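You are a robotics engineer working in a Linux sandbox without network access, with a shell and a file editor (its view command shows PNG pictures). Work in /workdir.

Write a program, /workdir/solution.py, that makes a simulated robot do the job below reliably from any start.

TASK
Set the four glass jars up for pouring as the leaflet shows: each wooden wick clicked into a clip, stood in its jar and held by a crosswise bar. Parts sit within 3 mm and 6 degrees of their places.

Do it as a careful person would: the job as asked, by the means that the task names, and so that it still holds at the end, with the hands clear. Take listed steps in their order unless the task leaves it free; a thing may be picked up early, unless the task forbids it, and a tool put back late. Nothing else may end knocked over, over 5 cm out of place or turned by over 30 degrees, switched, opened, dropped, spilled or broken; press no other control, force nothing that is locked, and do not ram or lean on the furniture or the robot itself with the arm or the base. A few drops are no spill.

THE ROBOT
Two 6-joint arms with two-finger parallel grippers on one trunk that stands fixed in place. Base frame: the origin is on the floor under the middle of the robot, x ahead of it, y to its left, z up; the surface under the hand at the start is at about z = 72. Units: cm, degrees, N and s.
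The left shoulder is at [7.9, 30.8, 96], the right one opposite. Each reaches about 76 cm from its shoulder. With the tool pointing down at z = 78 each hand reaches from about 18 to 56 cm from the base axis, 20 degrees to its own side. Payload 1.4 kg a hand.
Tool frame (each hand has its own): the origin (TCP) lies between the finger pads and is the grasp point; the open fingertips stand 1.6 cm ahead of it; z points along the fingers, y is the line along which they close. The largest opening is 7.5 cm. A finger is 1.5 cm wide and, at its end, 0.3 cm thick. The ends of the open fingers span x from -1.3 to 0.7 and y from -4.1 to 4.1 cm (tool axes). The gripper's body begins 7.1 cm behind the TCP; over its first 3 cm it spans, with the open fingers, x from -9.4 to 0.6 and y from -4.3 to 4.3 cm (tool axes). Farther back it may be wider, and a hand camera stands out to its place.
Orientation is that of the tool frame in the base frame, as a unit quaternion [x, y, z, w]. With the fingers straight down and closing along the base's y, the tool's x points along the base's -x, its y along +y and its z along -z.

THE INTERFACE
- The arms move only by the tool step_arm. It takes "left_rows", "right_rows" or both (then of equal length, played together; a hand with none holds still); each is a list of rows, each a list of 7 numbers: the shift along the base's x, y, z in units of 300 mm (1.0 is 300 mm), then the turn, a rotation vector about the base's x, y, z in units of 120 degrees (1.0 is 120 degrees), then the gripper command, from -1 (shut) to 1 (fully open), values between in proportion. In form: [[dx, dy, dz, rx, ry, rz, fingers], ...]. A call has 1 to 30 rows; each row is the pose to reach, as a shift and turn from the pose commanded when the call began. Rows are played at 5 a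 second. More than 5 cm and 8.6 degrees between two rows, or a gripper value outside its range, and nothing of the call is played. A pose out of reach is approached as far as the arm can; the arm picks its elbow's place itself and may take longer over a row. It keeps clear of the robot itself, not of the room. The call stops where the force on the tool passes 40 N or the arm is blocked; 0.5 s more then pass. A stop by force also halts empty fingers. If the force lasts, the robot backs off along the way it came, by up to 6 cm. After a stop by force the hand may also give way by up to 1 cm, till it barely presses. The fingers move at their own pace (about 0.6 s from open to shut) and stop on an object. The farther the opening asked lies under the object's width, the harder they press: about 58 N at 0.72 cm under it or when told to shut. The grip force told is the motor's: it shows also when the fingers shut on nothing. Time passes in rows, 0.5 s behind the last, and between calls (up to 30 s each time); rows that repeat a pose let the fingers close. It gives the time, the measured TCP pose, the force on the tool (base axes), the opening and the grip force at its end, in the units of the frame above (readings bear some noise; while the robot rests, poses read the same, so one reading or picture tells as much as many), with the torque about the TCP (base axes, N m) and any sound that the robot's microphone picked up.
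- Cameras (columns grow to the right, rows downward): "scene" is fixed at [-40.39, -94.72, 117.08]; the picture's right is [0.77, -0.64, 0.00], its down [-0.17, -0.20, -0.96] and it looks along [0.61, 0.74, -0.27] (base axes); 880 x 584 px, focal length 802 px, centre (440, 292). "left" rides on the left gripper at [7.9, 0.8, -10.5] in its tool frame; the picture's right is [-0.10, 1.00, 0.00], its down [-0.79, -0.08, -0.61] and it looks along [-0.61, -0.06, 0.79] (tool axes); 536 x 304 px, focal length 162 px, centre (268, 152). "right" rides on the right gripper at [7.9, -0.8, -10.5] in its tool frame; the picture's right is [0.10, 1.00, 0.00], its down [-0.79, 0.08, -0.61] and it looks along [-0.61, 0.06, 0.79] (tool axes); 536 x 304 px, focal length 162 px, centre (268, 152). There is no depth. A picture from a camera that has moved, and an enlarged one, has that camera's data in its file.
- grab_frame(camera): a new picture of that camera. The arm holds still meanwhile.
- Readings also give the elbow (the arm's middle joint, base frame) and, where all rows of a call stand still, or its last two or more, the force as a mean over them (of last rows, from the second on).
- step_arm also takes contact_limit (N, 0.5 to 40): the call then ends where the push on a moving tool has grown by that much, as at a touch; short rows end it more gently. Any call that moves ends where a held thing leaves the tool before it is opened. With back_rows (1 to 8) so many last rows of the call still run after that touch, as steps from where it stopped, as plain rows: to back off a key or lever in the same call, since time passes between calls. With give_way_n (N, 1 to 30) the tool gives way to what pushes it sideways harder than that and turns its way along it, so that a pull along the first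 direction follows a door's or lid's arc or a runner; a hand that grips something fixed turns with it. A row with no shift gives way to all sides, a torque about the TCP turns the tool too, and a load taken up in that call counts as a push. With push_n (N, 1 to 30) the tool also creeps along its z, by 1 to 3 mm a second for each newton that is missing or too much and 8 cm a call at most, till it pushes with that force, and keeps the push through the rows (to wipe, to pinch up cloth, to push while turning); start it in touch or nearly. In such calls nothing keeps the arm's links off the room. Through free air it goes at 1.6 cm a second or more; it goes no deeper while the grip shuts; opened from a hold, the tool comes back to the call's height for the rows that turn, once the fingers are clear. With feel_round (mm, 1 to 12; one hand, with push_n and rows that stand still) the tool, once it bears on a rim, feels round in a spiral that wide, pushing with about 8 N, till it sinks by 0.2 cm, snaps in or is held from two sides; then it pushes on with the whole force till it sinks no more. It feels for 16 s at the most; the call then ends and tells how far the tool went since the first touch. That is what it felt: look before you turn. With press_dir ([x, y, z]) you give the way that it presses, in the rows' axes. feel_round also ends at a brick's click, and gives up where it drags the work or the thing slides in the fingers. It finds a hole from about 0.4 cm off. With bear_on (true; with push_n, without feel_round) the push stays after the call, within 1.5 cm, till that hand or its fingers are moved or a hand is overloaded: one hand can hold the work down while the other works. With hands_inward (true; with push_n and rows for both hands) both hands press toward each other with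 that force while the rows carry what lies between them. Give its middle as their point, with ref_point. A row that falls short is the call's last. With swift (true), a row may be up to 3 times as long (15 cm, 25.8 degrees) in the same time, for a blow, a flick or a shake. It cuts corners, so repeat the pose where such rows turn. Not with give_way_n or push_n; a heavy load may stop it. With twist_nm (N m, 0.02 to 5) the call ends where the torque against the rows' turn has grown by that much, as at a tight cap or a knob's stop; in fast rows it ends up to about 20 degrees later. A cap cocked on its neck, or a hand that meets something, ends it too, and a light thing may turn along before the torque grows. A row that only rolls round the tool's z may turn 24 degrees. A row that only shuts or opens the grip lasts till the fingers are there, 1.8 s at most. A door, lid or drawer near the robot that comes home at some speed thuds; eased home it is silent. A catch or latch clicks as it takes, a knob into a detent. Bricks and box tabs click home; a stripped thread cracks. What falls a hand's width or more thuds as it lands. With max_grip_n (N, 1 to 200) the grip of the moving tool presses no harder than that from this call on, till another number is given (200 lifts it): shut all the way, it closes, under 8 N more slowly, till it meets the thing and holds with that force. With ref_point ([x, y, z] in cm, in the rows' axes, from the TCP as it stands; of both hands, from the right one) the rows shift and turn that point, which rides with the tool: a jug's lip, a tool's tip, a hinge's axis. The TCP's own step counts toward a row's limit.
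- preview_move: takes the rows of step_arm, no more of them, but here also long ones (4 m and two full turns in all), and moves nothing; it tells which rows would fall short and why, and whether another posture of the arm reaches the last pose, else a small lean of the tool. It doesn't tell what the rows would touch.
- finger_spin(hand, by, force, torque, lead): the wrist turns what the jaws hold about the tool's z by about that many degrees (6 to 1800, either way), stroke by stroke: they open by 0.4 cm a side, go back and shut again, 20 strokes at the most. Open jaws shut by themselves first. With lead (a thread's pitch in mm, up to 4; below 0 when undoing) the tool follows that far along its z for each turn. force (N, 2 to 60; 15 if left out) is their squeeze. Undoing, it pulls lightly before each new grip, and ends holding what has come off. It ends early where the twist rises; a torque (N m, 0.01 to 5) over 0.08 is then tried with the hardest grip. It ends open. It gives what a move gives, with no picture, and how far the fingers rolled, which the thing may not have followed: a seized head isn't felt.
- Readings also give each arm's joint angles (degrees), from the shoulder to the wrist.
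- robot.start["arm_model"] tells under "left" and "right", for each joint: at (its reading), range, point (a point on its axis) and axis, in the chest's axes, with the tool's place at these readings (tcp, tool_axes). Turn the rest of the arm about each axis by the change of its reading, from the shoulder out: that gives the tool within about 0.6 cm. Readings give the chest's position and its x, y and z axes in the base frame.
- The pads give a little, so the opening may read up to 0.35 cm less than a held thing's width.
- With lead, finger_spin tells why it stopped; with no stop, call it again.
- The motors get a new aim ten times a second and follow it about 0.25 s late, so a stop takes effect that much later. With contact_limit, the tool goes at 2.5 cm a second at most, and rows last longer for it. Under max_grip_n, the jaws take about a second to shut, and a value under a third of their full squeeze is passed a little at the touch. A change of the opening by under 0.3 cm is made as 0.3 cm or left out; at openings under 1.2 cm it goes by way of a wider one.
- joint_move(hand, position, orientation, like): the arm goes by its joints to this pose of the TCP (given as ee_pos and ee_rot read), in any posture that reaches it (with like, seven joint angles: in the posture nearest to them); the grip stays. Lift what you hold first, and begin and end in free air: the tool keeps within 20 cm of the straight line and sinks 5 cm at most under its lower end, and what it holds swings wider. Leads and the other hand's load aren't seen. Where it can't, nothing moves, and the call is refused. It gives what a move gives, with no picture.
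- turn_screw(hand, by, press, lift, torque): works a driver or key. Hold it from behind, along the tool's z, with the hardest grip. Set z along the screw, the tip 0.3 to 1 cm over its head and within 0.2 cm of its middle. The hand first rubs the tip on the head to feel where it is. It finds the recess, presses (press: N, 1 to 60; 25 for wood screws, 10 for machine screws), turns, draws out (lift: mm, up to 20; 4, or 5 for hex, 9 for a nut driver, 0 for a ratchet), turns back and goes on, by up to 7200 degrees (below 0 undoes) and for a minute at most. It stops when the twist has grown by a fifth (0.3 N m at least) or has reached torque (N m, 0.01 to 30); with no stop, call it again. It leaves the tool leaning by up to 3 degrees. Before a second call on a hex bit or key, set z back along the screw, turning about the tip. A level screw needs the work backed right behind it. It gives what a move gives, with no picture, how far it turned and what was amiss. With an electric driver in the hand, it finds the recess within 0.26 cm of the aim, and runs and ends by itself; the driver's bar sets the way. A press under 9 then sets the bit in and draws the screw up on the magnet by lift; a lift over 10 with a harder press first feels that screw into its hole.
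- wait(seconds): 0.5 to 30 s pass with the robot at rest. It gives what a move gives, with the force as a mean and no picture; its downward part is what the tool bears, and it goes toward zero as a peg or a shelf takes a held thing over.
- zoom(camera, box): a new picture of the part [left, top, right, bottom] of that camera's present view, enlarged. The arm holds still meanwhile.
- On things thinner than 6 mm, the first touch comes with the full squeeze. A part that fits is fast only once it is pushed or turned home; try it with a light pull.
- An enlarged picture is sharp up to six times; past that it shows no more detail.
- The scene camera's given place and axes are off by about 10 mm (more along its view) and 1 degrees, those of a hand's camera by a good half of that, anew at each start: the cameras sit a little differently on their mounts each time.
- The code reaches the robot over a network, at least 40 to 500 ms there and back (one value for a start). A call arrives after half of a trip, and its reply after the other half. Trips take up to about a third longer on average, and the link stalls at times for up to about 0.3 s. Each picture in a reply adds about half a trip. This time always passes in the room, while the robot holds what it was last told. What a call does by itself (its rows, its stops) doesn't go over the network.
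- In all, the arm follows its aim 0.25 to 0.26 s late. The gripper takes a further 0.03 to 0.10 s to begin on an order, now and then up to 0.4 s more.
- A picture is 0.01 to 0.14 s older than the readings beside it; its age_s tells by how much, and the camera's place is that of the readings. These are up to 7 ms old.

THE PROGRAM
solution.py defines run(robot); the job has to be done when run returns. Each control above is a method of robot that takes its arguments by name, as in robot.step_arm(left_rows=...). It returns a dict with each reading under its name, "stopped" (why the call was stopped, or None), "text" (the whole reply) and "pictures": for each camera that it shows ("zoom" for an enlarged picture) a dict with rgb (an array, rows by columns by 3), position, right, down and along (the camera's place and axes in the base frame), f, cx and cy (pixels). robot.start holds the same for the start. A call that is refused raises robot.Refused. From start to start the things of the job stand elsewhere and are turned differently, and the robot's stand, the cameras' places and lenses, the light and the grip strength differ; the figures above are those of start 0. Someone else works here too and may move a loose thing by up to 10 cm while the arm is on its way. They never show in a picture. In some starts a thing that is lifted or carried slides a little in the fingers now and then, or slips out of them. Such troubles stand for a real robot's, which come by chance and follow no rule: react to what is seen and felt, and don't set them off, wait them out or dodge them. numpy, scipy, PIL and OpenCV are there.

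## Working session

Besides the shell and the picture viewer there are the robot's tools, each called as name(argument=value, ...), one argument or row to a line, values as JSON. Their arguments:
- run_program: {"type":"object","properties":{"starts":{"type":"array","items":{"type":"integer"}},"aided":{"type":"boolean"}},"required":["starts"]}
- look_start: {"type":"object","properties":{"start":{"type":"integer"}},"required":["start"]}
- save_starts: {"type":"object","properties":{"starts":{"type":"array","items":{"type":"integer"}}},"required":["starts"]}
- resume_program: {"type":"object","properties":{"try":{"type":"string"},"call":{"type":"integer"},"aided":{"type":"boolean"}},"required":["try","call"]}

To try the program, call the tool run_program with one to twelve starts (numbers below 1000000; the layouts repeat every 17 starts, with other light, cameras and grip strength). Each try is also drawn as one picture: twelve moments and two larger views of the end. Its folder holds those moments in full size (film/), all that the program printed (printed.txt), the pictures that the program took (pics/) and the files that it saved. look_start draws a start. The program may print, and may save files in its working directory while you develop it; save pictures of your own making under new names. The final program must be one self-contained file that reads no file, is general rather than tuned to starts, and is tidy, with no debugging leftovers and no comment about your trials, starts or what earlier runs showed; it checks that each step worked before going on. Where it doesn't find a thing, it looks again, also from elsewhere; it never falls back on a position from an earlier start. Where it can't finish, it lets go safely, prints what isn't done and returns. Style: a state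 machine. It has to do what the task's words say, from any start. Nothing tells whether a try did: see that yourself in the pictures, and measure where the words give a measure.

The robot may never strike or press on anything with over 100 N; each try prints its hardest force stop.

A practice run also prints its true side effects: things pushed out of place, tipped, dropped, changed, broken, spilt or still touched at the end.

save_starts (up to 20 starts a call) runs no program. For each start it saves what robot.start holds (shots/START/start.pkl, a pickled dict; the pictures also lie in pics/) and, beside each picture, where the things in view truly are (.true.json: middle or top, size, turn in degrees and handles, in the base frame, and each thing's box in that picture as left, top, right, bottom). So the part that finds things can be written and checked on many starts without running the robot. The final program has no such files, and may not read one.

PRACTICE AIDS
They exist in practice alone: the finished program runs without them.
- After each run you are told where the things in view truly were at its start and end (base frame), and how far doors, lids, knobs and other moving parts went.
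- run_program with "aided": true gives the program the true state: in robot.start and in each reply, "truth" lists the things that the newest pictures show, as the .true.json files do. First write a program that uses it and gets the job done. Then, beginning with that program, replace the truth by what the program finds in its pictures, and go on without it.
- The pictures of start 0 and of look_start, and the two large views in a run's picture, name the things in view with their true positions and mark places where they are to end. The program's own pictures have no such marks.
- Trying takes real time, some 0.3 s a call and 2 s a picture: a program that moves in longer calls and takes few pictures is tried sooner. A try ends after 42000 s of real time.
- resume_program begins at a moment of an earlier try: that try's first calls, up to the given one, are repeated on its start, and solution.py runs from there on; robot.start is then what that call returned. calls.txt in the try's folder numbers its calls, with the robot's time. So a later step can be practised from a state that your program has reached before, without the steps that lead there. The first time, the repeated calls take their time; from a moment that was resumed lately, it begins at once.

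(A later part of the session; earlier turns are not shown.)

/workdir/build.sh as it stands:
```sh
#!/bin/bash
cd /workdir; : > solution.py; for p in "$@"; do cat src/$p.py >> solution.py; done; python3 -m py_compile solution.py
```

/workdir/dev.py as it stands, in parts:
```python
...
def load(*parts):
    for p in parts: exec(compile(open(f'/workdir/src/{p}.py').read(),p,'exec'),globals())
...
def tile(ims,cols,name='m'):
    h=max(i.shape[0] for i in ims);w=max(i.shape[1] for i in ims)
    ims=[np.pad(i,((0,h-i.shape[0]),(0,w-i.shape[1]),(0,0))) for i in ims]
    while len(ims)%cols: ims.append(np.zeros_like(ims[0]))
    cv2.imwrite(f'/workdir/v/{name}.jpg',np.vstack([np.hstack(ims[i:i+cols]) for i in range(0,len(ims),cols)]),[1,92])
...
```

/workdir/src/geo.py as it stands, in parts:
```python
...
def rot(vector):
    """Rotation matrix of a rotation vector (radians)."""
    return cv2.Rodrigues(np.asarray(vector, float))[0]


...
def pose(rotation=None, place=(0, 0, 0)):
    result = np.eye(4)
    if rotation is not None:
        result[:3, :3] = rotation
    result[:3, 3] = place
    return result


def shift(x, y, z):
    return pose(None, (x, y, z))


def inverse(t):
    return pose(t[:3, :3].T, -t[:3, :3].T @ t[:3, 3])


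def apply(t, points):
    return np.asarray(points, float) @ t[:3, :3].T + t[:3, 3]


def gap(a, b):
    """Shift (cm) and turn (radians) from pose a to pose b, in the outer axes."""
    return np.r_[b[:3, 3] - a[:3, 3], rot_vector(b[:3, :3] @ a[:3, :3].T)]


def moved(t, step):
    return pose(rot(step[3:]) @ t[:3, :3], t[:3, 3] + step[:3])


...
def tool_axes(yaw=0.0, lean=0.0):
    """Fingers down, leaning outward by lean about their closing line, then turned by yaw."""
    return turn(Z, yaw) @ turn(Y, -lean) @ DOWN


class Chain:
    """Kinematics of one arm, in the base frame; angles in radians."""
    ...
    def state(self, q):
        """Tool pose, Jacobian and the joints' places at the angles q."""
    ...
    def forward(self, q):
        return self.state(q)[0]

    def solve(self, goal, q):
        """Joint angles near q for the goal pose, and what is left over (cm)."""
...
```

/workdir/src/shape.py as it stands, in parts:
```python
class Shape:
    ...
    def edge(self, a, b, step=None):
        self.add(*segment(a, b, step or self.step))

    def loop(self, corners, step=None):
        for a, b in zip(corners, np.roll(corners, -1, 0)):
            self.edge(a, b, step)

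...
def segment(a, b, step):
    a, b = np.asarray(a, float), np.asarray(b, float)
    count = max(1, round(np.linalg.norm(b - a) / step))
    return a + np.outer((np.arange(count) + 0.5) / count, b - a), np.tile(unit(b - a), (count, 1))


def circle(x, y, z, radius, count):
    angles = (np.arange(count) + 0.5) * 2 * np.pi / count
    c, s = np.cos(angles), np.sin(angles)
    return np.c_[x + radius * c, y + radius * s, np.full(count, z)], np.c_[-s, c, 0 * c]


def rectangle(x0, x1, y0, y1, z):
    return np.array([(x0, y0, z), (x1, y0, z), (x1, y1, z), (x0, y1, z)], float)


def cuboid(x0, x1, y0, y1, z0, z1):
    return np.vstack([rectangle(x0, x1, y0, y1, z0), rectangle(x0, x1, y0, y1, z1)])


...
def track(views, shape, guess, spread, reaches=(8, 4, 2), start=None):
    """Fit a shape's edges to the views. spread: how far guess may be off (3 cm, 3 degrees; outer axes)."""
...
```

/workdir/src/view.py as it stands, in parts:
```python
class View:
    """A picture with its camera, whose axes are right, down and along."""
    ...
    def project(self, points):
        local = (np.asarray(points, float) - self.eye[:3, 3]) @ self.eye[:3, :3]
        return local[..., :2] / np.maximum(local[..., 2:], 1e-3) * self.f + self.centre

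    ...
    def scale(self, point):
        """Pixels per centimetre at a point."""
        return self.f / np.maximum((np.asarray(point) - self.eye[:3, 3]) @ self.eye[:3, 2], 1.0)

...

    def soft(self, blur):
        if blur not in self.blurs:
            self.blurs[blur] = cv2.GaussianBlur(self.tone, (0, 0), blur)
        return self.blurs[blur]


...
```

View /workdir/v/m.jpg

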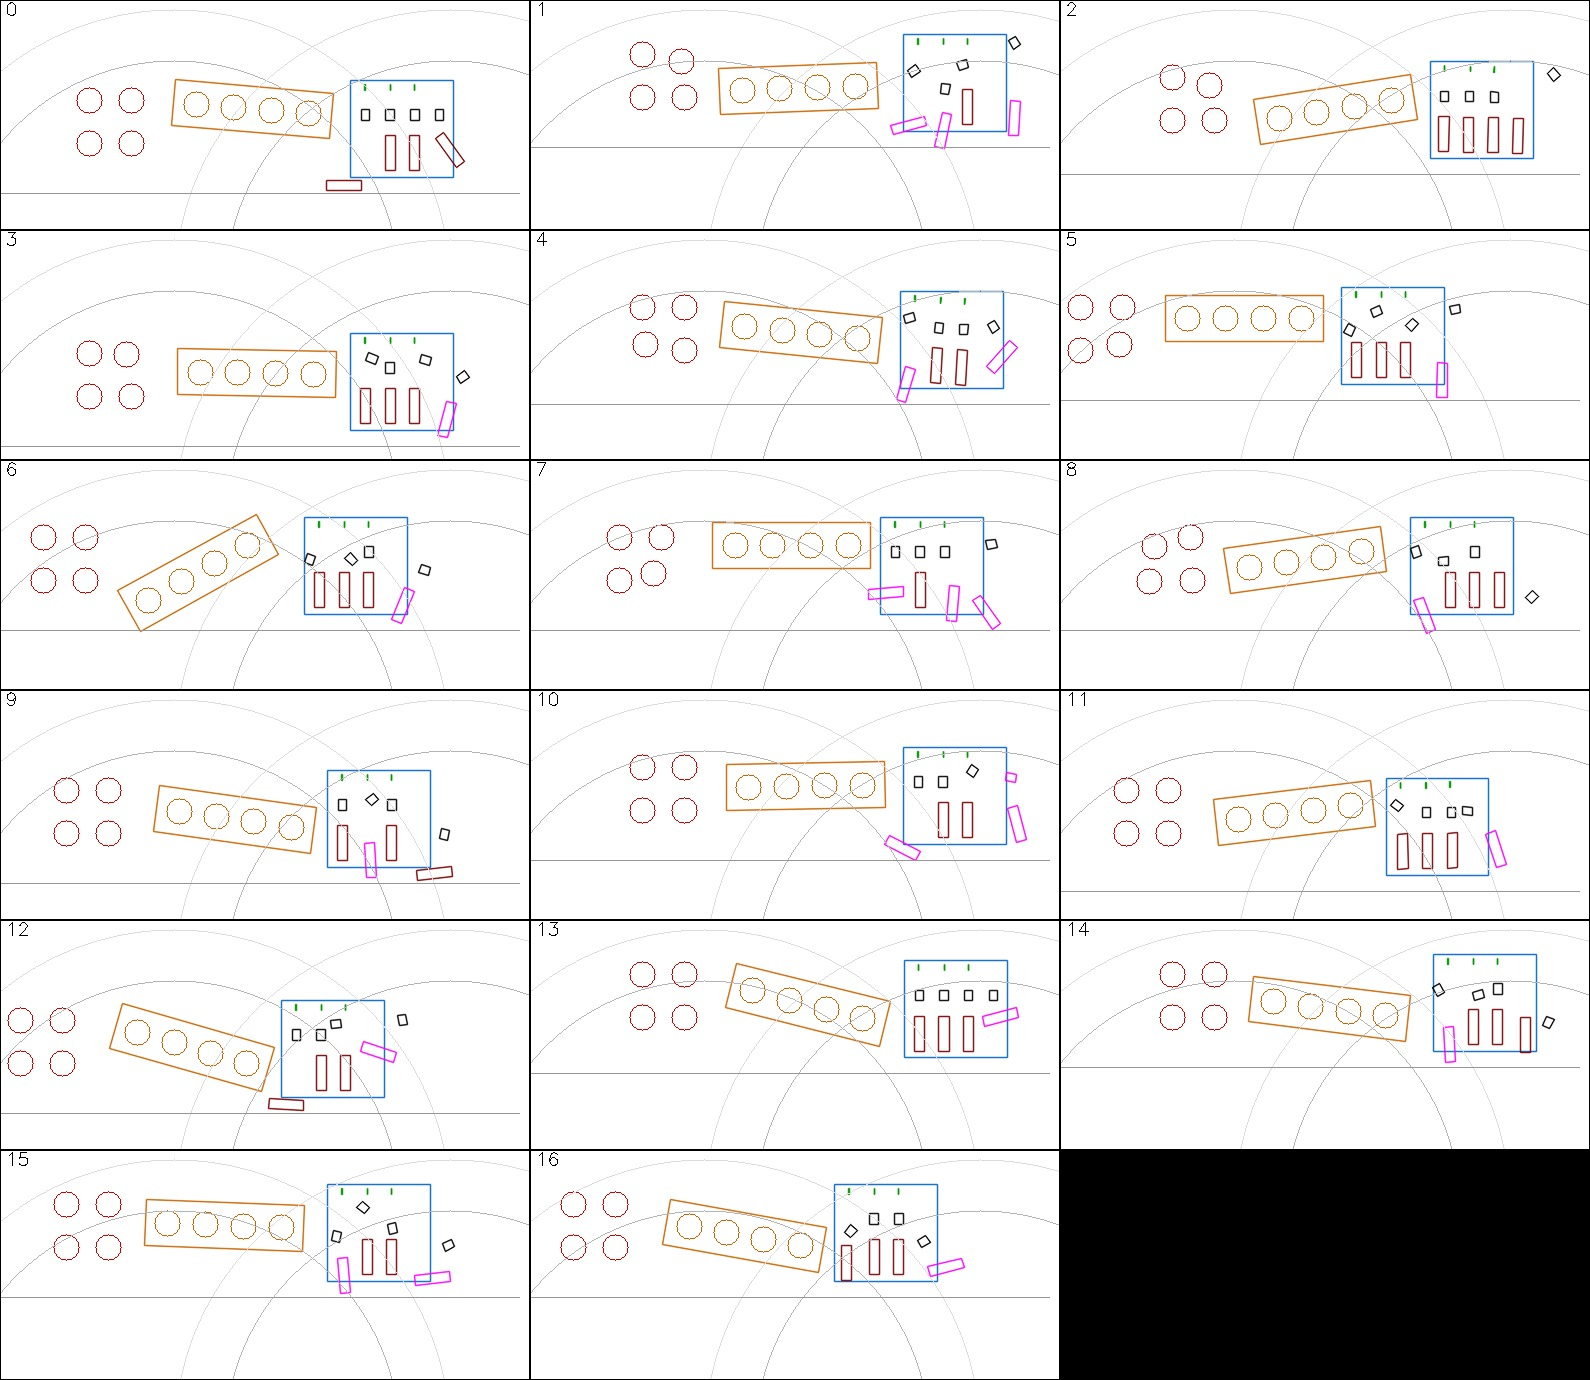

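```bash
cd /workdir; cat > src/models.py <<'E'


TABLE = 72.0
MAT = 0.8


class Jig(Shape):
    """The board, x along its row of pockets."""
    POCKETS = 8.2 * np.array([-1.5, -0.5, 0.5, 1.5])
    TOP, FLOOR = 2.8, 1.1

    def __init__(self, filled=()):
        super().__init__(0.8, 0.25, (0, 0, self.TOP))
        self.loop(rectangle(-17.2, 17.2, -5, 5, self.TOP))
        self.loop(rectangle(-17.2, 17.2, -5, 5, 0.3))
        self.block(cuboid(-17.2, 17.2, -5, 5, 0.3, 2.7))
        for k, x in enumerate(self.POCKETS):
            self.add(*circle(x, 0, 2.7, 2.84, 40))
            if k in filled:
                self.add(*circle(x, 0, self.FLOOR + Jar.HEIGHT, Jar.RADIUS, 40))
        self.floors = [(x, *circle(x, 0, self.FLOOR, 2.78, 30)) for k, x in enumerate(self.POCKETS) if k not in filled]

    def outline(self, eye):
        parts = [super().outline(eye)]
        for x, points, tangents in self.floors:
            mouth = points + (eye - points) * (self.TOP - self.FLOOR) / (eye[2] - self.FLOOR)
            seen = np.hypot(mouth[:, 0] - x, mouth[:, 1]) < 2.74
            parts.append((points[seen], tangents[seen]))
        return np.vstack([p[0] for p in parts]), np.vstack([p[1] for p in parts])


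class Kit(Shape):
    """The mat with the wick rack on its far edge; the origin lies under the rack's middle."""
    SLOTS = np.array([8.1, 2.7, -2.7, -8.1])
    NEAR, FAR, SIDE, TOP = -19.55, 1.5, 11.14, 3.25

    def __init__(self):
        super().__init__(0.7, 0.25, (0, 0, MAT))
        for z in (MAT, self.TOP):
            self.loop(rectangle(-1.62, 1.62, -10.82, 10.82, z))
        self.block(cuboid(-1.62, 1.62, -10.82, 10.82, MAT, self.TOP))
        for y in (-10.82, -5.4, 0, 5.4, 10.82):
            self.edge((-1.62, y, MAT), (-1.62, y, self.TOP), 0.5)
            if abs(y) < 6:
                self.edge((-1.62, y, self.TOP), (1.62, y, self.TOP), 0.5)
        for z in (0.1, 0.7):
            self.loop(rectangle(self.NEAR, self.FAR, -self.SIDE, self.SIDE, z))
        self.block(cuboid(self.NEAR, self.FAR, -self.SIDE, self.SIDE, 0.1, 0.7))


class Jar(Shape):
    RADIUS, HEIGHT, FLOOR = 2.8, 6.8, 0.65

    def __init__(self):
        super().__init__(0.3, 0.14, (0, 0, self.HEIGHT))
        for z, radius in ((self.HEIGHT, self.RADIUS), (self.HEIGHT, 2.505), (self.FLOOR, 2.49), (0.0, 2.71)):
            self.add(*circle(0, 0, z, radius, 48))
        self.corners = np.vstack([circle(0, 0, z, 2.9, 12)[0] for z in (0, self.HEIGHT)])

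    def outline(self, eye):
        points, tangents = [self.points], [self.tangents]
        toward = math.atan2(eye[1], eye[0])
        aside = math.acos(min(1.0, self.RADIUS / max(np.hypot(*eye[:2]), 1e-6)))
        for angle in (toward - aside, toward + aside) if aside > 0.3 else ():
            x, y = self.RADIUS * math.cos(angle), self.RADIUS * math.sin(angle)
            side = segment((x, y, 0.3), (x, y, 6.6), 0.35)
            points.append(side[0])
            tangents.append(side[1])
        return np.vstack(points), np.vstack(tangents)


class Wick(Shape):
    """The wooden strip, upright, its width along x."""
    LENGTH, HALF, THIN = 9.5, 0.65, 0.06

    def __init__(self, low=0.0):
        super().__init__(0.2, 0.05, (0, 0, 5))
        self.strip(0.0, low)

    def strip(self, base, low):
        top = base + self.LENGTH
        corners = rectangle(-self.HALF, self.HALF, -self.THIN, self.THIN, base + low)
        for x, y, z in corners:
            self.edge((x, y, z), (x, y, top), 0.25)
        self.loop(rectangle(-self.HALF, self.HALF, -self.THIN, self.THIN, top), 0.12)
        if not low:
            self.loop(corners, 0.12)
        self.block(cuboid(-self.HALF, self.HALF, -self.THIN, self.THIN, base, top))


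class Clip(Shape):
    """A plate with two fins that flare at the top; the slit runs along x."""
    BASE, TOP = 0.1, 1.325

    def __init__(self):
        super().__init__(0.15, 0.06, (0, 0, 0.3))
        self.loop(rectangle(-1.1, 1.1, -0.9, 0.9, self.BASE), 0.1)
        self.block(cuboid(-1.1, 1.1, -0.9, 0.9, 0, self.BASE))
        section = [(0.064, 0), (0.064, 0.626), (0.29, 1.225), (0.427, 1.217), (0.192, 0.796), (0.192, 0)]
        for side in (-1, 1):
            ends = [np.array([(x, side * y, self.BASE + z) for y, z in section]) for x in (-0.758, 0.758)]
            self.block(np.vstack([end[[0, 1, 4, 5]] for end in ends]))
            self.block(np.vstack([end[1:5] for end in ends]))
            for a, b in zip(*ends):
                self.edge(a, b)
            for end in ends:
                self.loop(end)


class Stalk(Clip):
    """A wick that is clicked into its clip."""

    def __init__(self):
        super().__init__()
        self.LENGTH, self.HALF, self.THIN = Wick.LENGTH, Wick.HALF, Wick.THIN
        Wick.strip(self, self.BASE, 0.7)


class Bar(Shape):
    """A slab with a slot, on two feet; its length runs along x."""
    SLAB, TOP = 0.7, 1.6

    def __init__(self):
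        super().__init__(0.25, 0.1, (0, 0, self.TOP))
        self.loop(rectangle(-3.8, 3.8, -1.1, 1.1, self.TOP))
        self.loop(rectangle(-0.783, 0.783, -0.129, 0.129, self.TOP), 0.13)
        self.loop(rectangle(-1.12, 1.12, -0.5, 0.5, self.SLAB))
        self.block(cuboid(-3.8, 3.8, -1.1, 1.1, self.SLAB, self.TOP))
        foot = [(3.8, self.TOP), (3.8, 0), (2.99, 0), (2.72, 0.35), (2.72, self.SLAB)]
        for y in (-1.1, 1.1):
            self.edge((-2.72, y, self.SLAB), (2.72, y, self.SLAB))
        for side in (-1, 1):
            faces = [np.array([(side * x, y, z) for x, z in foot]) for y in (-1.1, 1.1)]
            self.block(np.vstack(faces))
            for face in faces:
                for a, b in zip(face, face[1:]):
                    self.edge(a, b)
            for i in (1, 2):
                self.edge(faces[0][i], faces[1][i])


class Fingers(Shape):
    """The fingers' outlines as their own camera sees them, in the tool frame less an origin."""

    def __init__(self, width, origin):
        super().__init__(0.12)
        outer = [(0.65, 0.22, 1.46), (0.65, 0.29, 1.16), (0.65, 0.70, -1.19), (0.65, 2.44, -5.34)]
        inner = [(-0.57, 0, 1.46), (-1.33, 0, 0.66), (-1.73, 0, 0.16), (-2.42, 0, -0.84), (-4.0, 0, -3.34)]
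        tip = [(0.65, 0.03, 1.59), (0.65, 0.15, 1.59)]
        for side in (-1, 1):
            for line, step in ((outer, None), (inner, None), (tip, 0.02)):
                points = np.array([(x, side * (y + width / 2), z) for x, y, z in line]) - origin
                for a, b in zip(points, points[1:]):
                    self.edge(a, b, step)


def gripper_blocks(width):
    """The convex parts of a gripper, in its tool frame."""
    sections = [(1.62, -0.6, 0.25), (0.66, -1.4, 0.42), (-1.19, -2.7, 0.75), (-5.34, -5.4, 2.5), (-7.1, -6.6, 3.0)]
    blocks = [cuboid(-9.4, 0.65, -4.8, 4.8, -10.5, -7.0)]
    for side in (-1, 1):
        rings = [rectangle(x, 0.66, side * width / 2, side * (width / 2 + thick), z) for z, x, thick in sections]
        blocks += [np.vstack(pair) for pair in zip(rings, rings[1:])]
    return blocks


JAR, WICK, CLIP, STALK, BAR, KIT = Jar(), Wick(), Clip(), Stalk(), Bar(), Kit()
E
python3 - <<'E'
import re
s=open('/workdir/src/view.py').read()
s=s.replace('''    def soft(self, blur):''','''    def hide(self, corners, margin=0.1):
        """Leave out what a convex body covers."""
        corners = corners[(corners - self.eye[:3, 3]) @ self.eye[:3, 2] > 0.5]
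        if len(corners) > 2:
            hull = cv2.convexHull(np.clip(self.project(corners), -9999, 9999).round().astype(np.int32))
            cv2.fillConvexPoly(self.hidden, hull, 1)
            cv2.polylines(self.hidden, [hull], True, 1, 1 + 2 * round(margin * float(self.scale(corners.mean(0)))))

    def soft(self, blur):''')
open('/workdir/src/view.py','w').write(s)
E
cat > src/arm.py <<'E'


class Arm:
    """One arm. Its soft joints stick, so every move is led by the joints' friction."""
    FRICTION = np.radians([0.38, 1.5, 0.95, 0.95, 0.86, 0.9])
    SAG = np.radians([0.0, 0.22, 0.17, 0.0, 0.0, 0.0])
    LEAST = np.radians([0.03, 0.05, 0.05, 0.05, 0.05, 0.1])
    FULL = 7.5

    def __init__(self, robot, side):
        self.robot, self.side = robot, side
        self.chain = Chain(robot.start, side)
        self.friction, self.sag = self.FRICTION.copy(), self.SAG.copy()
        self.read(robot.start)
        self.aim_q = self.q - self.sag
        self.opening, self.heard = self.FULL, ""

    def read(self, reply):
        side = self.side
        seen = pose(Rotation.from_quat(reply[side + "_ee_rot"]).as_matrix(), reply[side + "_ee_pos"])
        q = np.radians(reply[side + "_joint angles"])[Chain.USED]
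        tool, jacobian, _ = self.chain.state(q)
        weight = np.array([1 / 0.012] * 3 + [1 / 0.0008] * 3)
        a = np.vstack([jacobian * weight[:, None], np.eye(6) / 0.0006])
        self.q = q + np.linalg.lstsq(a, np.r_[gap(tool, seen) * weight, np.zeros(6)], rcond=None)[0]
        self.tool = self.chain.forward(self.q)
        self.width = reply[side + "_width"]
        self.force = np.array(reply.get(side + "_mean force", reply[side + "_contact_force"]), float)
        self.reply = reply

    def play(self, aims, openings=None, **options):
        """Play a list of joint aims, one a row. False if the robot stopped on the way."""
        if openings is None:
            openings = [self.opening] * len(aims)
        steps, last_q, last = [], self.aim_q, self.chain.forward(self.aim_q)
        for q, opening in zip(aims, openings):
            step = gap(last, self.chain.forward(q))
            parts = int(max(np.linalg.norm(step[:3]) / 4.4, np.linalg.norm(step[3:]) / 0.13)) + 1
            for part in range(1, parts + 1):
                between = last_q + (q - last_q) * part / parts
                last = self.chain.forward(between)
                steps.append((between, last, opening))
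            last_q = q
        self.heard = ""
        for first in range(0, len(steps), 30):
            origin, rows = self.chain.forward(self.aim_q), []
            for q, goal, opening in steps[first:first + 30]:
                step = gap(origin, goal)
                grip = np.clip(2 * opening / self.FULL - 1, -1, 1)
                rows.append([float(v) for v in np.r_[step[:3] / 30, np.degrees(step[3:]) / 120, grip]])
            reply = self.robot.step_arm(**{self.side + "_rows": rows}, **options)
            self.read(reply)
            self.heard += reply["text"]
            self.aim_q, self.opening = q, opening
            if reply["stopped"]:
                self.aim_q = self.q - self.sag
                return False
        return True

    def line(self, goals, speed):
        """Joint angles, one set a row, along straight lines through the goals."""
        path, q, start = [], self.q, self.tool
        for goal in goals:
            step = gap(start, goal)
            length = max(np.linalg.norm(step[:3]), np.linalg.norm(step[3:]) * 22)
            count = max(2, math.ceil(length / speed * 5 * 1.3))
            for i in range(1, count + 1):
                s = i / count
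                s = 0.5 * s + 0.5 * s * s * (3 - 2 * s)
                q = self.chain.solve(moved(start, step * s), q)[0]
                path.append(q)
            start = goal
        return path

    def follow(self, path, opening=None, free=True, **options):
        """Lead the sticking joints along a path and leave them slack at its end; learn from free moves."""
        path = np.array([self.q] + list(path))
        push, aims, mark = np.zeros(6), [], path[0].copy()
        for i in range(1, len(path)):
            ahead = path[min(i + 1, len(path) - 1)] - mark
            going = np.abs(ahead) > self.LEAST
            push = np.where(going, np.sign(ahead), push)
            mark = np.where(going, path[i], mark)
            if i == 1:
                aims.append(path[0] + 0.8 * push * self.friction - self.sag)
            aims.append(path[i] + push * self.friction - self.sag)
        aims += [aims[-1], path[-1] - self.sag]
        done = self.play(aims, None if opening is None else [opening] * len(aims), **options)
        self.miss, self.push = self.q - path[-1], push
        if done and free:
            miss = np.clip(self.q - path[-1], -0.008, 0.008) * np.abs(push)
            self.sag += 0.4 * miss
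            self.friction = np.clip(self.friction - 0.25 * miss * push, 0.5 * self.FRICTION, 1.6 * self.FRICTION)
        return done

    def grip(self, opening, rows=4, **options):
        return self.play([self.aim_q] * rows, [opening] * rows, **options)
E
cat > src/hand.py <<'E'


class Hand(Arm):
    """An arm with its camera. Its poses are the readings, set level by what the camera sees."""

    def __init__(self, robot, side):
        super().__init__(robot, side)
        self.wide = View(robot.start["pictures"][side])
        self.told_mount = inverse(self.tool) @ self.wide.told
        self.mount = self.told_mount
        self.fix = np.zeros(6)
        self.held = None

    @property
    def place(self):
        return moved(self.tool, self.fix)

    def look(self, points=None, margin=1.0, masked=True):
        """A picture, enlarged so that it just holds the points."""
        if points is None:
            picture = self.robot.grab_frame(camera=self.side)["pictures"][self.side]
        else:
            self.wide.eye, size = self.place @ self.mount, self.wide.size
            pixels = self.wide.project(points).reshape(-1, 2)
            pad = margin * float(self.wide.scale(np.reshape(points, (-1, 3)).mean(0)))
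            low, high = np.clip(pixels.min(0) - pad, 0, size), np.clip(pixels.max(0) + pad, 0, size)
            half = size / 2 * np.clip(np.max((high - low) / size), 1 / 6, 1)
            middle = np.clip((low + high) / 2, half, size - half)
            box = [float(v) for v in np.r_[middle - half, middle + half]]
            picture = self.robot.zoom(camera=self.side, box=box)["pictures"]["zoom"]
        view = View(picture)
        view.eye = self.place @ self.mount
        if masked:
            for block in gripper_blocks(self.width):
                view.hide(apply(self.place, block))
        return view

    def calibrate(self):
        """Find how the camera sits on the hand from the outlines of the open fingers."""
        origin = self.told_mount[:3, 3]
        shape, pivot = Fingers(self.width, origin), pose(None, origin)
        views = [self.look(apply(self.place, shape.points + origin), 1.0, masked=False)]
        for side in (-1, 1):
            tip = apply(self.place, (-0.5, side * self.width / 2, 0.0))
            views.append(self.look(tip, 3.2, masked=False))
        for view in views:
            view.eye = self.told_mount
        spread = (0.7, 0.7, 0.7, 0.7, 0.7, 0.7)
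        fits = [track(views[:1], shape, pivot, spread, (12,), shift(x, y, 0) @ pivot)
                for x in np.arange(-1, 1.1, 0.5) for y in np.arange(-1.5, 1.6, 0.5)]
        fits = sorted(fits, key=lambda fit: -fit.score)[:4]
        fits = [track(views[:1], shape, pivot, spread, (8, 4, 2), fit.place) for fit in fits]
        fit = track(views, shape, pivot, spread, (4, 2, 2), max(fits, key=lambda fit: fit.score).place)
        if fit.score > 0.4:
            self.mount = pivot @ inverse(fit.place) @ self.told_mount
        return fit

    def level(self, seen, height, views=()):
        """A thing seen at this pose stands upright at this height: mend the hand's pose. Gives the thing's."""
        before = self.place
        tilt = np.cross(seen[:3, 2], Z)
        after = pose(rot(tilt) @ before[:3, :3], before[:3, 3])
        after[2, 3] += height - (after @ inverse(before) @ seen)[2, 3]
        self.fix = gap(self.tool, after)
        change = after @ inverse(before)
        for view in views:
            view.eye = change @ view.eye
        return change @ seen

    def go(self, *goals, speed=16.0, **options):
        return self.follow(self.line([moved(goal, -self.fix) for goal in goals], speed), **options)

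    def settle(self, goal, within=0.08, tries=3):
        """Creep up to the goal until the readings are there."""
        for _ in range(tries):
            error = gap(self.place, goal)
            if np.linalg.norm(error[:3] * (1, 1, 0.5)) < within and np.linalg.norm(error[3:]) < within / 12:
                return True
            if not self.go(goal, speed=6):
                return False
        return True
E
cat > src/t_survey.py <<'E'

import pickle
def pack(view): return dict(rgb=view.rgb,eye=view.eye,f=view.f,centre=view.centre,hidden=view.hidden,told=view.told)
def run(robot):
    R,L=Hand(robot,'right'),Hand(robot,'left'); th=robot.start['truth']; out={}
    get=lambda n:[t for t in th if n in t['name']]
    w=get('wooden wick'); kit=np.array([w[0]['centre'][0],max(t['centre'][1] for t in w)-8.1,72])
    jig=np.array(get('jig')[0]['centre']); jars=np.mean([t['centre'] for t in get('jar')],0)
    log=[]
    def go(h,g):
        h.go(g,speed=25); log.append((h.side,np.degrees(h.miss).round(2).tolist(),h.push.tolist(),gap(h.place,g).round(3).tolist()))
    go(L,pose(tool_axes(0,0),(33,32,97)))
    go(R,pose(tool_axes(0,0),(32,-17,97)))
    for h in (R,L):
        f=h.calibrate(); g=gap(h.told_mount,h.mount); print(h.side,round(f.score,2),g[:3].round(2),np.degrees(g[3:]).round(2))
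        h.grip(0.6)
        out[h.side+'0']=pack(h.look())
    go(R,pose(tool_axes(0,0),kit+(-12,0,20)))
    out['kit']=pack(R.look())
    for i,(x0,x1,y0,y1) in enumerate(((-24,-10,-20,0),(-24,-10,-4,16),(-12,3,-20,0),(-12,3,-4,16))):
        out['mat%d'%i]=pack(R.look(kit+rectangle(x0,x1,y0,y1,1),1))
    out['jig0']=pack(L.look(jig+rectangle(-10,10,-20,20,0),1))
    go(L,pose(tool_axes(20,0),np.r_[jars[:2]+(-7,-4),94]))
    out['tray']=pack(L.look())
    out['jars']=pack(L.look(jars+cuboid(-9,9,-9,9,-3.4,3.4),2))
    pickle.dump(dict(views=out,truth=th,log=log),open('log.pkl','wb'))
E
./build.sh geo arm view shape models hand t_survey
```

```text
(no output)
```

run_program(
  starts=[0,1,6,10,12,15],
  aided=true,
)

```text
start 0: the program ran to its end; ended at 14 s after 22 calls; force stops 0; side effects: none; picture: runs/011_start0/film.png
truly, at the start (base frame, cm): pouring jig middle [44.3, 13.1, 73.4], turned -95.0 degrees; glass jar middle [36.9, 48.6, 75.8], turned -90.0 degrees; wick clip middle [43.0, -11.4, 73.4], turned 0.0 degrees; centring bar middle [27.7, -6.7, 72.8], turned 89.0 degrees; glass jar middle [36.9, 39.4, 75.8], turned -90.0 degrees; wick clip middle [43.0, -16.8, 73.4], turned 0.0 degrees; centring bar middle [34.7, -16.8, 73.6], turned 0.0 degrees; glass jar middle [46.1, 39.4, 75.8], turned -90.0 degrees; wick clip middle [43.0, -22.2, 73.4], turned 0.0 degrees; centring bar middle [34.7, -22.2, 73.6], turned 0.0 degrees; glass jar middle [46.1, 48.6, 75.8], turned -90.0 degrees; wick clip middle [43.0, -27.6, 73.4], turned 0.0 degrees; centring bar middle [35.4, -29.8, 73.6], turned 36.0 degrees; wooden wick middle [49.0, -11.3, 77.5], turned 0.0 degrees; wooden wick middle [49.0, -16.9, 77.5], turned 0.0 degrees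; wooden wick middle [49.0, -22.1, 77.5], turned 0.0 degrees
truly, at the end (base frame, cm): pouring jig middle [44.3, 13.1, 73.4], turned -95.0 degrees; glass jar middle [36.9, 48.6, 75.8], turned -90.0 degrees; wick clip middle [43.0, -11.4, 73.4], turned 0.0 degrees; centring bar middle [27.7, -6.7, 72.8], turned 89.0 degrees; glass jar middle [36.9, 39.4, 75.8], turned -90.0 degrees; wick clip middle [43.0, -16.8, 73.4], turned 0.0 degrees; centring bar middle [34.7, -16.8, 73.6], turned 0.0 degrees; glass jar middle [46.1, 39.4, 75.8], turned -90.0 degrees; wick clip middle [43.0, -22.2, 73.4], turned 0.0 degrees; centring bar middle [34.7, -22.2, 73.6], turned 0.0 degrees; glass jar middle [46.1, 48.6, 75.8], turned -90.0 degrees; wick clip middle [43.0, -27.6, 73.4], turned 0.0 degrees; centring bar middle [35.4, -29.8, 73.6], turned 36.0 degrees; wooden wick middle [49.0, -11.3, 77.5], turned 0.0 degrees; wooden wick middle [49.0, -16.9, 77.5], turned 0.0 degrees; wooden wick middle [49.0, -22.1, 77.5], turned 0.0 degrees
right 0.82 [-1.33 -0.02  0.83] [-0.29  0.27 -0.01]
left 0.75 [-0.28  0.77  0.31] [0.2  0.41 0.12]

start 1: the program ran to its end; ended at 16 s after 22 calls; force stops 0; side effects: none; picture: runs/011_start1/film.png
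truly, at the start (base frame, cm): pouring jig middle [48.8, 9.6, 73.4], turned -88.0 degrees; glass jar middle [46.9, 43.6, 75.8], turned -90.0 degrees; wick clip middle [52.6, -15.4, 73.4], turned -56.0 degrees; centring bar middle [40.7, -14.3, 73.2], turned 105.0 degrees; glass jar middle [46.9, 34.4, 75.8], turned -90.0 degrees; wick clip middle [48.6, -22.3, 73.4], turned -8.0 degrees; centring bar middle [39.6, -21.8, 73.2], turned -13.0 degrees; glass jar middle [54.6, 35.1, 75.8], turned -157.0 degrees; wick clip middle [53.9, -26.1, 73.4], turned -73.0 degrees; centring bar middle [44.7, -27.2, 73.6], turned 0.0 degrees; glass jar middle [56.1, 43.6, 75.8], turned -90.0 degrees; wick clip middle [58.7, -37.3, 72.6], turned -147.0 degrees; centring bar middle [42.3, -37.4, 73.1], turned 177.0 degrees; wooden wick middle [59.0, -16.3, 77.5], turned 0.0 degrees; wooden wick middle [59.0, -21.9, 77.5], turned 0.0 degrees; wooden wick middle [59.0, -27.1, 77.5], turned 0.0 degrees
truly, at the end (base frame, cm): pouring jig middle [48.8, 9.6, 73.4], turned -88.0 degrees; glass jar middle [46.9, 43.6, 75.8], turned -90.0 degrees; wick clip middle [52.6, -15.4, 73.4], turned -56.0 degrees; centring bar middle [40.7, -14.3, 73.2], turned 105.0 degrees; glass jar middle [46.9, 34.4, 75.8], turned -90.0 degrees; wick clip middle [48.6, -22.3, 73.4], turned -8.0 degrees; centring bar middle [39.6, -21.8, 73.2], turned -13.0 degrees; glass jar middle [54.6, 35.1, 75.8], turned -157.0 degrees; wick clip middle [53.9, -26.1, 73.4], turned -73.0 degrees; centring bar middle [44.7, -27.2, 73.6], turned 0.0 degrees; glass jar middle [56.1, 43.6, 75.8], turned -90.0 degrees; wick clip middle [58.7, -37.3, 72.6], turned -147.0 degrees; centring bar middle [42.3, -37.4, 73.1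], turned 177.0 degrees; wooden wick middle [59.0, -16.3, 77.5], turned 0.0 degrees; wooden wick middle [59.0, -21.9, 77.5], turned 0.0 degrees; wooden wick middle [59.0, -27.1, 77.5], turned 0.0 degrees
right 0.85 [-0.23  0.72  0.42] [-0.08 -0.05  0.46]
left 0.74 [-0.35  0.67 -0.44] [-0.15  0.28  0.2 ]

start 6: the program ran to its end; ended at 18 s after 22 calls; force stops 0; side effects: none; picture: runs/011_start6/film.png
truly, at the start (base frame, cm): pouring jig middle [43.5, 24.9, 73.4], turned -61.0 degrees; glass jar middle [41.9, 58.6, 75.8], turned -90.0 degrees; wick clip middle [46.4, 0.6, 73.4], turned 160.0 degrees; centring bar middle [39.7, -1.4, 73.6], turned 0.0 degrees; glass jar middle [41.9, 49.4, 75.8], turned -90.0 degrees; wick clip middle [46.4, -8.4, 73.4], turned -135.0 degrees; centring bar middle [39.7, -6.8, 73.6], turned 0.0 degrees; glass jar middle [51.1, 49.4, 75.8], turned -90.0 degrees; wick clip middle [48.0, -12.2, 73.4], turned 0.0 degrees; centring bar middle [39.7, -12.2, 73.6], turned 0.0 degrees; glass jar middle [51.1, 58.6, 75.8], turned -90.0 degrees; wick clip middle [44.1, -24.3, 72.6], turned 71.0 degrees; centring bar middle [36.4, -19.6, 73.2], turned -22.0 degrees; wooden wick middle [54.0, -1.3, 77.5], turned 0.0 degrees; wooden wick middle [54.0, -6.9, 77.5], turned 0.0 degrees; wooden wick middle [54.0, -12.1, 77.5], turned 0.0 degrees
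truly, at the end (base frame, cm): pouring jig middle [43.5, 24.9, 73.4], turned -61.0 degrees; glass jar middle [41.9, 58.6, 75.8], turned -90.0 degrees; wick clip middle [46.4, 0.6, 73.4], turned 160.0 degrees; centring bar middle [39.7, -1.4, 73.6], turned 0.0 degrees; glass jar middle [41.9, 49.4, 75.8], turned -90.0 degrees; wick clip middle [46.4, -8.4, 73.4], turned -135.0 degrees; centring bar middle [39.7, -6.8, 73.6], turned 0.0 degrees; glass jar middle [51.1, 49.4, 75.8], turned -90.0 degrees; wick clip middle [48.0, -12.2, 73.4], turned 0.0 degrees; centring bar middle [39.7, -12.2, 73.6], turned 0.0 degrees; glass jar middle [51.1, 58.6, 75.8], turned -90.0 degrees; wick clip middle [44.1, -24.3, 72.6], turned 71.0 degrees; centring bar middle [36.4, -19.6, 73.2], turned -22.0 degrees; wooden wick middle [54.0, -1.3, 77.5], turned 0.0 degrees; wooden wick middle [54.0, -6.9, 77.5], turned 0.0 degrees; wooden wick middle [54.0, -17.7, 77.5], turned 0.0 degrees
right 0.76 [ 0.74  0.38 -0.21] [-0.21  0.45  0.05]
left 0.82 [-0.19  0.4   0.43] [0.18 0.11 0.36]

start 10: the program ran to its end; ended at 24 s after 22 calls; force stops 0; side effects: none; picture: runs/011_start10/film.png
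truly, at the start (base frame, cm): pouring jig middle [47.1, 8.1, 73.4], turned -89.0 degrees; glass jar middle [41.9, 43.6, 75.8], turned -90.0 degrees; wick clip middle [48.0, -16.4, 73.4], turned 0.0 degrees; centring bar middle [33.6, -13.0, 72.9], turned -118.0 degrees; glass jar middle [41.9, 34.4, 75.8], turned -90.0 degrees; wick clip middle [48.0, -21.8, 73.4], turned 0.0 degrees; centring bar middle [39.7, -21.8, 73.6], turned 0.0 degrees; glass jar middle [51.1, 34.4, 75.8], turned -90.0 degrees; wick clip middle [50.4, -28.2, 73.4], turned 146.0 degrees; centring bar middle [39.7, -27.2, 73.6], turned 0.0 degrees; glass jar middle [51.1, 43.6, 75.8], turned -90.0 degrees; wick clip middle [49.0, -36.6, 73.1], turned 82.0 degrees; centring bar middle [38.9, -37.9, 73.2], turned -165.0 degrees; wooden wick middle [54.0, -16.3, 77.5], turned 0.0 degrees; wooden wick middle [54.0, -21.9, 77.5], turned 0.0 degrees; wooden wick middle [54.0, -27.1, 77.5], turned 0.0 degrees
truly, at the end (base frame, cm): pouring jig middle [47.1, 8.1, 73.4], turned -89.0 degrees; glass jar middle [41.9, 43.6, 75.8], turned -90.0 degrees; wick clip middle [48.0, -16.4, 73.4], turned 0.0 degrees; centring bar middle [33.6, -13.0, 72.9], turned -118.0 degrees; glass jar middle [41.9, 34.4, 75.8], turned -90.0 degrees; wick clip middle [48.0, -21.8, 73.4], turned 0.0 degrees; centring bar middle [39.7, -21.8, 73.6], turned 0.0 degrees; glass jar middle [51.1, 34.4, 75.8], turned -90.0 degrees; wick clip middle [50.4, -28.2, 73.4], turned 146.0 degrees; centring bar middle [39.7, -27.2, 73.6], turned 0.0 degrees; glass jar middle [51.1, 43.6, 75.8], turned -90.0 degrees; wick clip middle [49.0, -36.6, 73.1], turned 82.0 degrees; centring bar middle [38.9, -37.9, 73.2], turned -165.0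 degrees; wooden wick middle [54.0, -16.3, 77.5], turned 0.0 degrees; wooden wick middle [54.0, -21.9, 77.5], turned 0.0 degrees; wooden wick middle [54.0, -27.1, 77.5], turned 0.0 degrees
right 0.75 [ 0.13 -0.83 -0.36] [-0.21  0.35 -0.12]
left 0.78 [-0.5   0.19  0.32] [ 0.46 -0.16  0.15]

start 12: the program ran to its end; ended at 19 s after 22 calls; force stops 0; side effects: none; picture: runs/011_start12/film.png
truly, at the start (base frame, cm): pouring jig middle [40.2, 26.2, 73.4], turned 74.0 degrees; glass jar middle [36.9, 63.6, 75.8], turned -90.0 degrees; wick clip middle [43.0, 3.6, 73.4], turned 0.0 degrees; centring bar middle [27.9, 5.8, 72.8], turned 86.0 degrees; glass jar middle [36.9, 54.4, 75.8], turned -90.0 degrees; wick clip middle [43.0, -1.8, 73.4], turned 0.0 degrees; centring bar middle [34.7, -1.8, 73.6], turned 0.0 degrees; glass jar middle [46.1, 54.4, 75.8], turned -90.0 degrees; wick clip middle [45.4, -5.1, 73.4], turned 95.0 degrees; centring bar middle [34.7, -7.2, 73.6], turned 0.0 degrees; glass jar middle [46.1, 63.6, 75.8], turned -90.0 degrees; wick clip middle [46.3, -19.5, 72.6], turned -172.0 degrees; centring bar middle [39.3, -14.3, 73.2], turned -108.0 degrees; wooden wick middle [49.0, 3.7, 77.5], turned 0.0 degrees; wooden wick middle [49.0, -1.9, 77.5], turned 0.0 degrees; wooden wick middle [49.0, -7.1, 77.5], turned 0.0 degrees
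truly, at the end (base frame, cm): pouring jig middle [40.2, 26.2, 73.4], turned 74.0 degrees; glass jar middle [36.9, 63.6, 75.8], turned -90.0 degrees; wick clip middle [43.0, 3.6, 73.4], turned 0.0 degrees; centring bar middle [27.9, 5.8, 72.8], turned 86.0 degrees; glass jar middle [36.9, 54.4, 75.8], turned -90.0 degrees; wick clip middle [43.0, -1.8, 73.4], turned 0.0 degrees; centring bar middle [34.7, -1.8, 73.6], turned 0.0 degrees; glass jar middle [46.1, 54.4, 75.8], turned -90.0 degrees; wick clip middle [45.4, -5.1, 73.4], turned 95.0 degrees; centring bar middle [34.7, -7.2, 73.6], turned 0.0 degrees; glass jar middle [46.1, 63.6, 75.8], turned -90.0 degrees; wick clip middle [46.3, -19.5, 72.6], turned -172.0 degrees; centring bar middle [39.3, -14.3, 73.2], turned -108.0 degrees; wooden wick middle [49.0, 3.7, 77.5], turned 0.0 degrees; wooden wick middle [49.0, -1.9, 77.5], turned 0.0 degrees; wooden wick middle [49.0, -7.1, 77.5], turned 0.0 degrees
right 0.76 [ 0.07 -0.34  0.06] [-0.06  0.23 -0.41]
left 0.84 [-0.14  0.04  0.57] [ 0.34 -0.57  0.15]

start 15: the program ran to its end; ended at 22 s after 22 calls; force stops 0; side effects: none; picture: runs/011_start15/film.png
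truly, at the start (base frame, cm): pouring jig middle [51.6, 19.2, 73.4], turned -92.0 degrees; glass jar middle [46.9, 53.6, 75.8], turned -90.0 degrees; wick clip middle [49.2, -5.2, 73.4], turned -14.0 degrees; centring bar middle [40.7, -6.7, 73.2], turned 5.0 degrees; glass jar middle [46.9, 44.4, 75.8], turned -90.0 degrees; wick clip middle [55.5, -11.0, 73.4], turned 49.0 degrees; centring bar middle [44.7, -11.8, 73.6], turned 0.0 degrees; glass jar middle [56.1, 44.4, 75.8], turned -90.0 degrees; wick clip middle [51.0, -17.3, 73.4], turned -167.0 degrees; centring bar middle [44.7, -17.2, 73.6], turned 0.0 degrees; glass jar middle [56.1, 53.6, 75.8], turned -90.0 degrees; wick clip middle [47.3, -29.5, 72.6], turned 118.0 degrees; centring bar middle [40.0, -26.0, 73.2], turned -83.0 degrees; wooden wick middle [59.0, -6.3, 77.5], turned 0.0 degrees; wooden wick middle [59.0, -11.9, 77.5], turned 0.0 degrees; wooden wick middle [59.0, -17.1, 77.5], turned 0.0 degrees
truly, at the end (base frame, cm): pouring jig middle [51.6, 19.2, 73.4], turned -92.0 degrees; glass jar middle [46.9, 53.6, 75.8], turned -90.0 degrees; wick clip middle [49.2, -5.2, 73.4], turned -14.0 degrees; centring bar middle [40.7, -6.7, 73.2], turned 5.0 degrees; glass jar middle [46.9, 44.4, 75.8], turned -90.0 degrees; wick clip middle [55.5, -11.0, 73.4], turned 49.0 degrees; centring bar middle [44.7, -11.8, 73.6], turned 0.0 degrees; glass jar middle [56.1, 44.4, 75.8], turned -90.0 degrees; wick clip middle [51.0, -17.3, 73.4], turned -167.0 degrees; centring bar middle [44.7, -17.2, 73.6], turned 0.0 degrees; glass jar middle [56.1, 53.6, 75.8], turned -90.0 degrees; wick clip middle [47.3, -29.5, 72.6], turned 118.0 degrees; centring bar middle [40.0, -26.0, 73.2], turned -83.0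 degrees; wooden wick middle [59.0, -6.3, 77.5], turned 0.0 degrees; wooden wick middle [59.0, -11.9, 77.5], turned 0.0 degrees; wooden wick middle [59.0, -17.1, 77.5], turned 0.0 degrees
right 0.81 [-0.36 -0.24 -0.01] [-0.02  0.31 -0.48]
left 0.82 [-0.64 -0.19  0.78] [0.25 0.17 0.3 ]
```

```bash
cd /workdir; cat >> dev.py <<'E'
load('models','hand')
def unpack(d):
    v=View(dict(rgb=d['rgb'],right=X,down=Y,along=Z,position=(0,0,0),f=d['f'],cx=d['centre'][0]+.5,cy=d['centre'][1]+.5)); v.eye=d['eye'].copy(); v.hidden=d['hidden'].copy(); return v
def bgr(v,mask=True,k=1):
    im=v.rgb[:,:,::-1].copy()
    if mask: cv2.drawContours(im,cv2.findContours(v.hidden,cv2.RETR_LIST,cv2.CHAIN_APPROX_NONE)[0],-1,(255,0,255),1)
    return im if k==1 else cv2.resize(im,None,fx=k,fy=k,interpolation=cv2.INTER_CUBIC)
E
python3 - <<'E'
from dev import *
ims=[]
for s in (1,12):
    d=pickle.load(open(f'runs/011_start{s}/log.pkl','rb'))
    for n in ('right0','kit','mat0','mat2','left0','jig0','tray','jars','mat3'): ims.append(bgr(unpack(d['views'][n])))
    for l in d['log']: print(l)
tile(ims,3)
E
cat runs/011_start15/calls.txt | cut -c1-150
```

```text
('left', [-0.03, 0.21, 0.51, -0.26, 0.38, 0.65], [-1.0, 1.0, -1.0, 1.0, -1.0, -1.0], [0.118, -0.065, 0.293, -0.006, -0.008, -0.012])
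('right', [-0.08, 0.37, 0.37, -0.24, -0.58, -0.17], [1.0, 1.0, -1.0, -1.0, 1.0, 1.0], [0.097, -0.086, 0.307, -0.006, -0.012, -0.002])
('right', [0.08, -0.19, 0.32, -0.02, 0.3, 0.28], [-1.0, 1.0, -1.0, 1.0, 1.0, -1.0], [0.1, 0.019, -0.01, 0.005, -0.001, 0.003])
('left', [0.04, 0.07, 0.04, -0.31, 0.01, -0.52], [-1.0, 1.0, -1.0, 1.0, -1.0, 1.0], [-0.1, -0.036, 0.08, -0.001, 0.004, 0.01])
('left', [-0.18, 0.65, -0.01, 0.27, 0.19, 0.25], [-1.0, 1.0, -1.0, -1.0, -1.0, -1.0], [0.107, -0.115, 0.255, -0.002, -0.016, -0.007])
('right', [-0.04, 0.57, 0.41, -0.02, -0.02, 0.55], [-1.0, 1.0, 1.0, -1.0, -1.0, -1.0], [0.142, 0.033, 0.417, 0.006, -0.015, 0.01])
('right', [0.02, -0.19, 0.66, -0.83, -0.18, -0.34], [1.0, 1.0, -1.0, 1.0, -1.0, 1.0], [-0.024, -0.073, 0.164, -0.006, 0.003, -0.006])
('left', [0.14, 0.03, -0.02, -0.15, 0.03, 0.07], [-1.0, 1.0, -1.0, 1.0, -1.0, -1.0], [-0.11, 0.027, 0.023, -0.002, 0.001, 0.001])
1 2.6 s step_arm
2 4.4 s step_arm
3 4.8 s zoom
4 5.2 s zoom
5 5.7 s zoom
6 8.2 s step_arm
7 8.6 s grab_frame
8 9.1 s zoom
9 9.5 s zoom
10 10.1 s zoom
11 12.7 s step_arm
12 13.0 s grab_frame
13 15.6 s step_arm
14 16.1 s grab_frame
15 16.6 s zoom
16 17.1 s zoom
17 17.6 s zoom
18 18.1 s zoom
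19 18.6 s zoom
20 21.2 s step_arm
21 21.6 s grab_frame
22 22.1 s zoom
```

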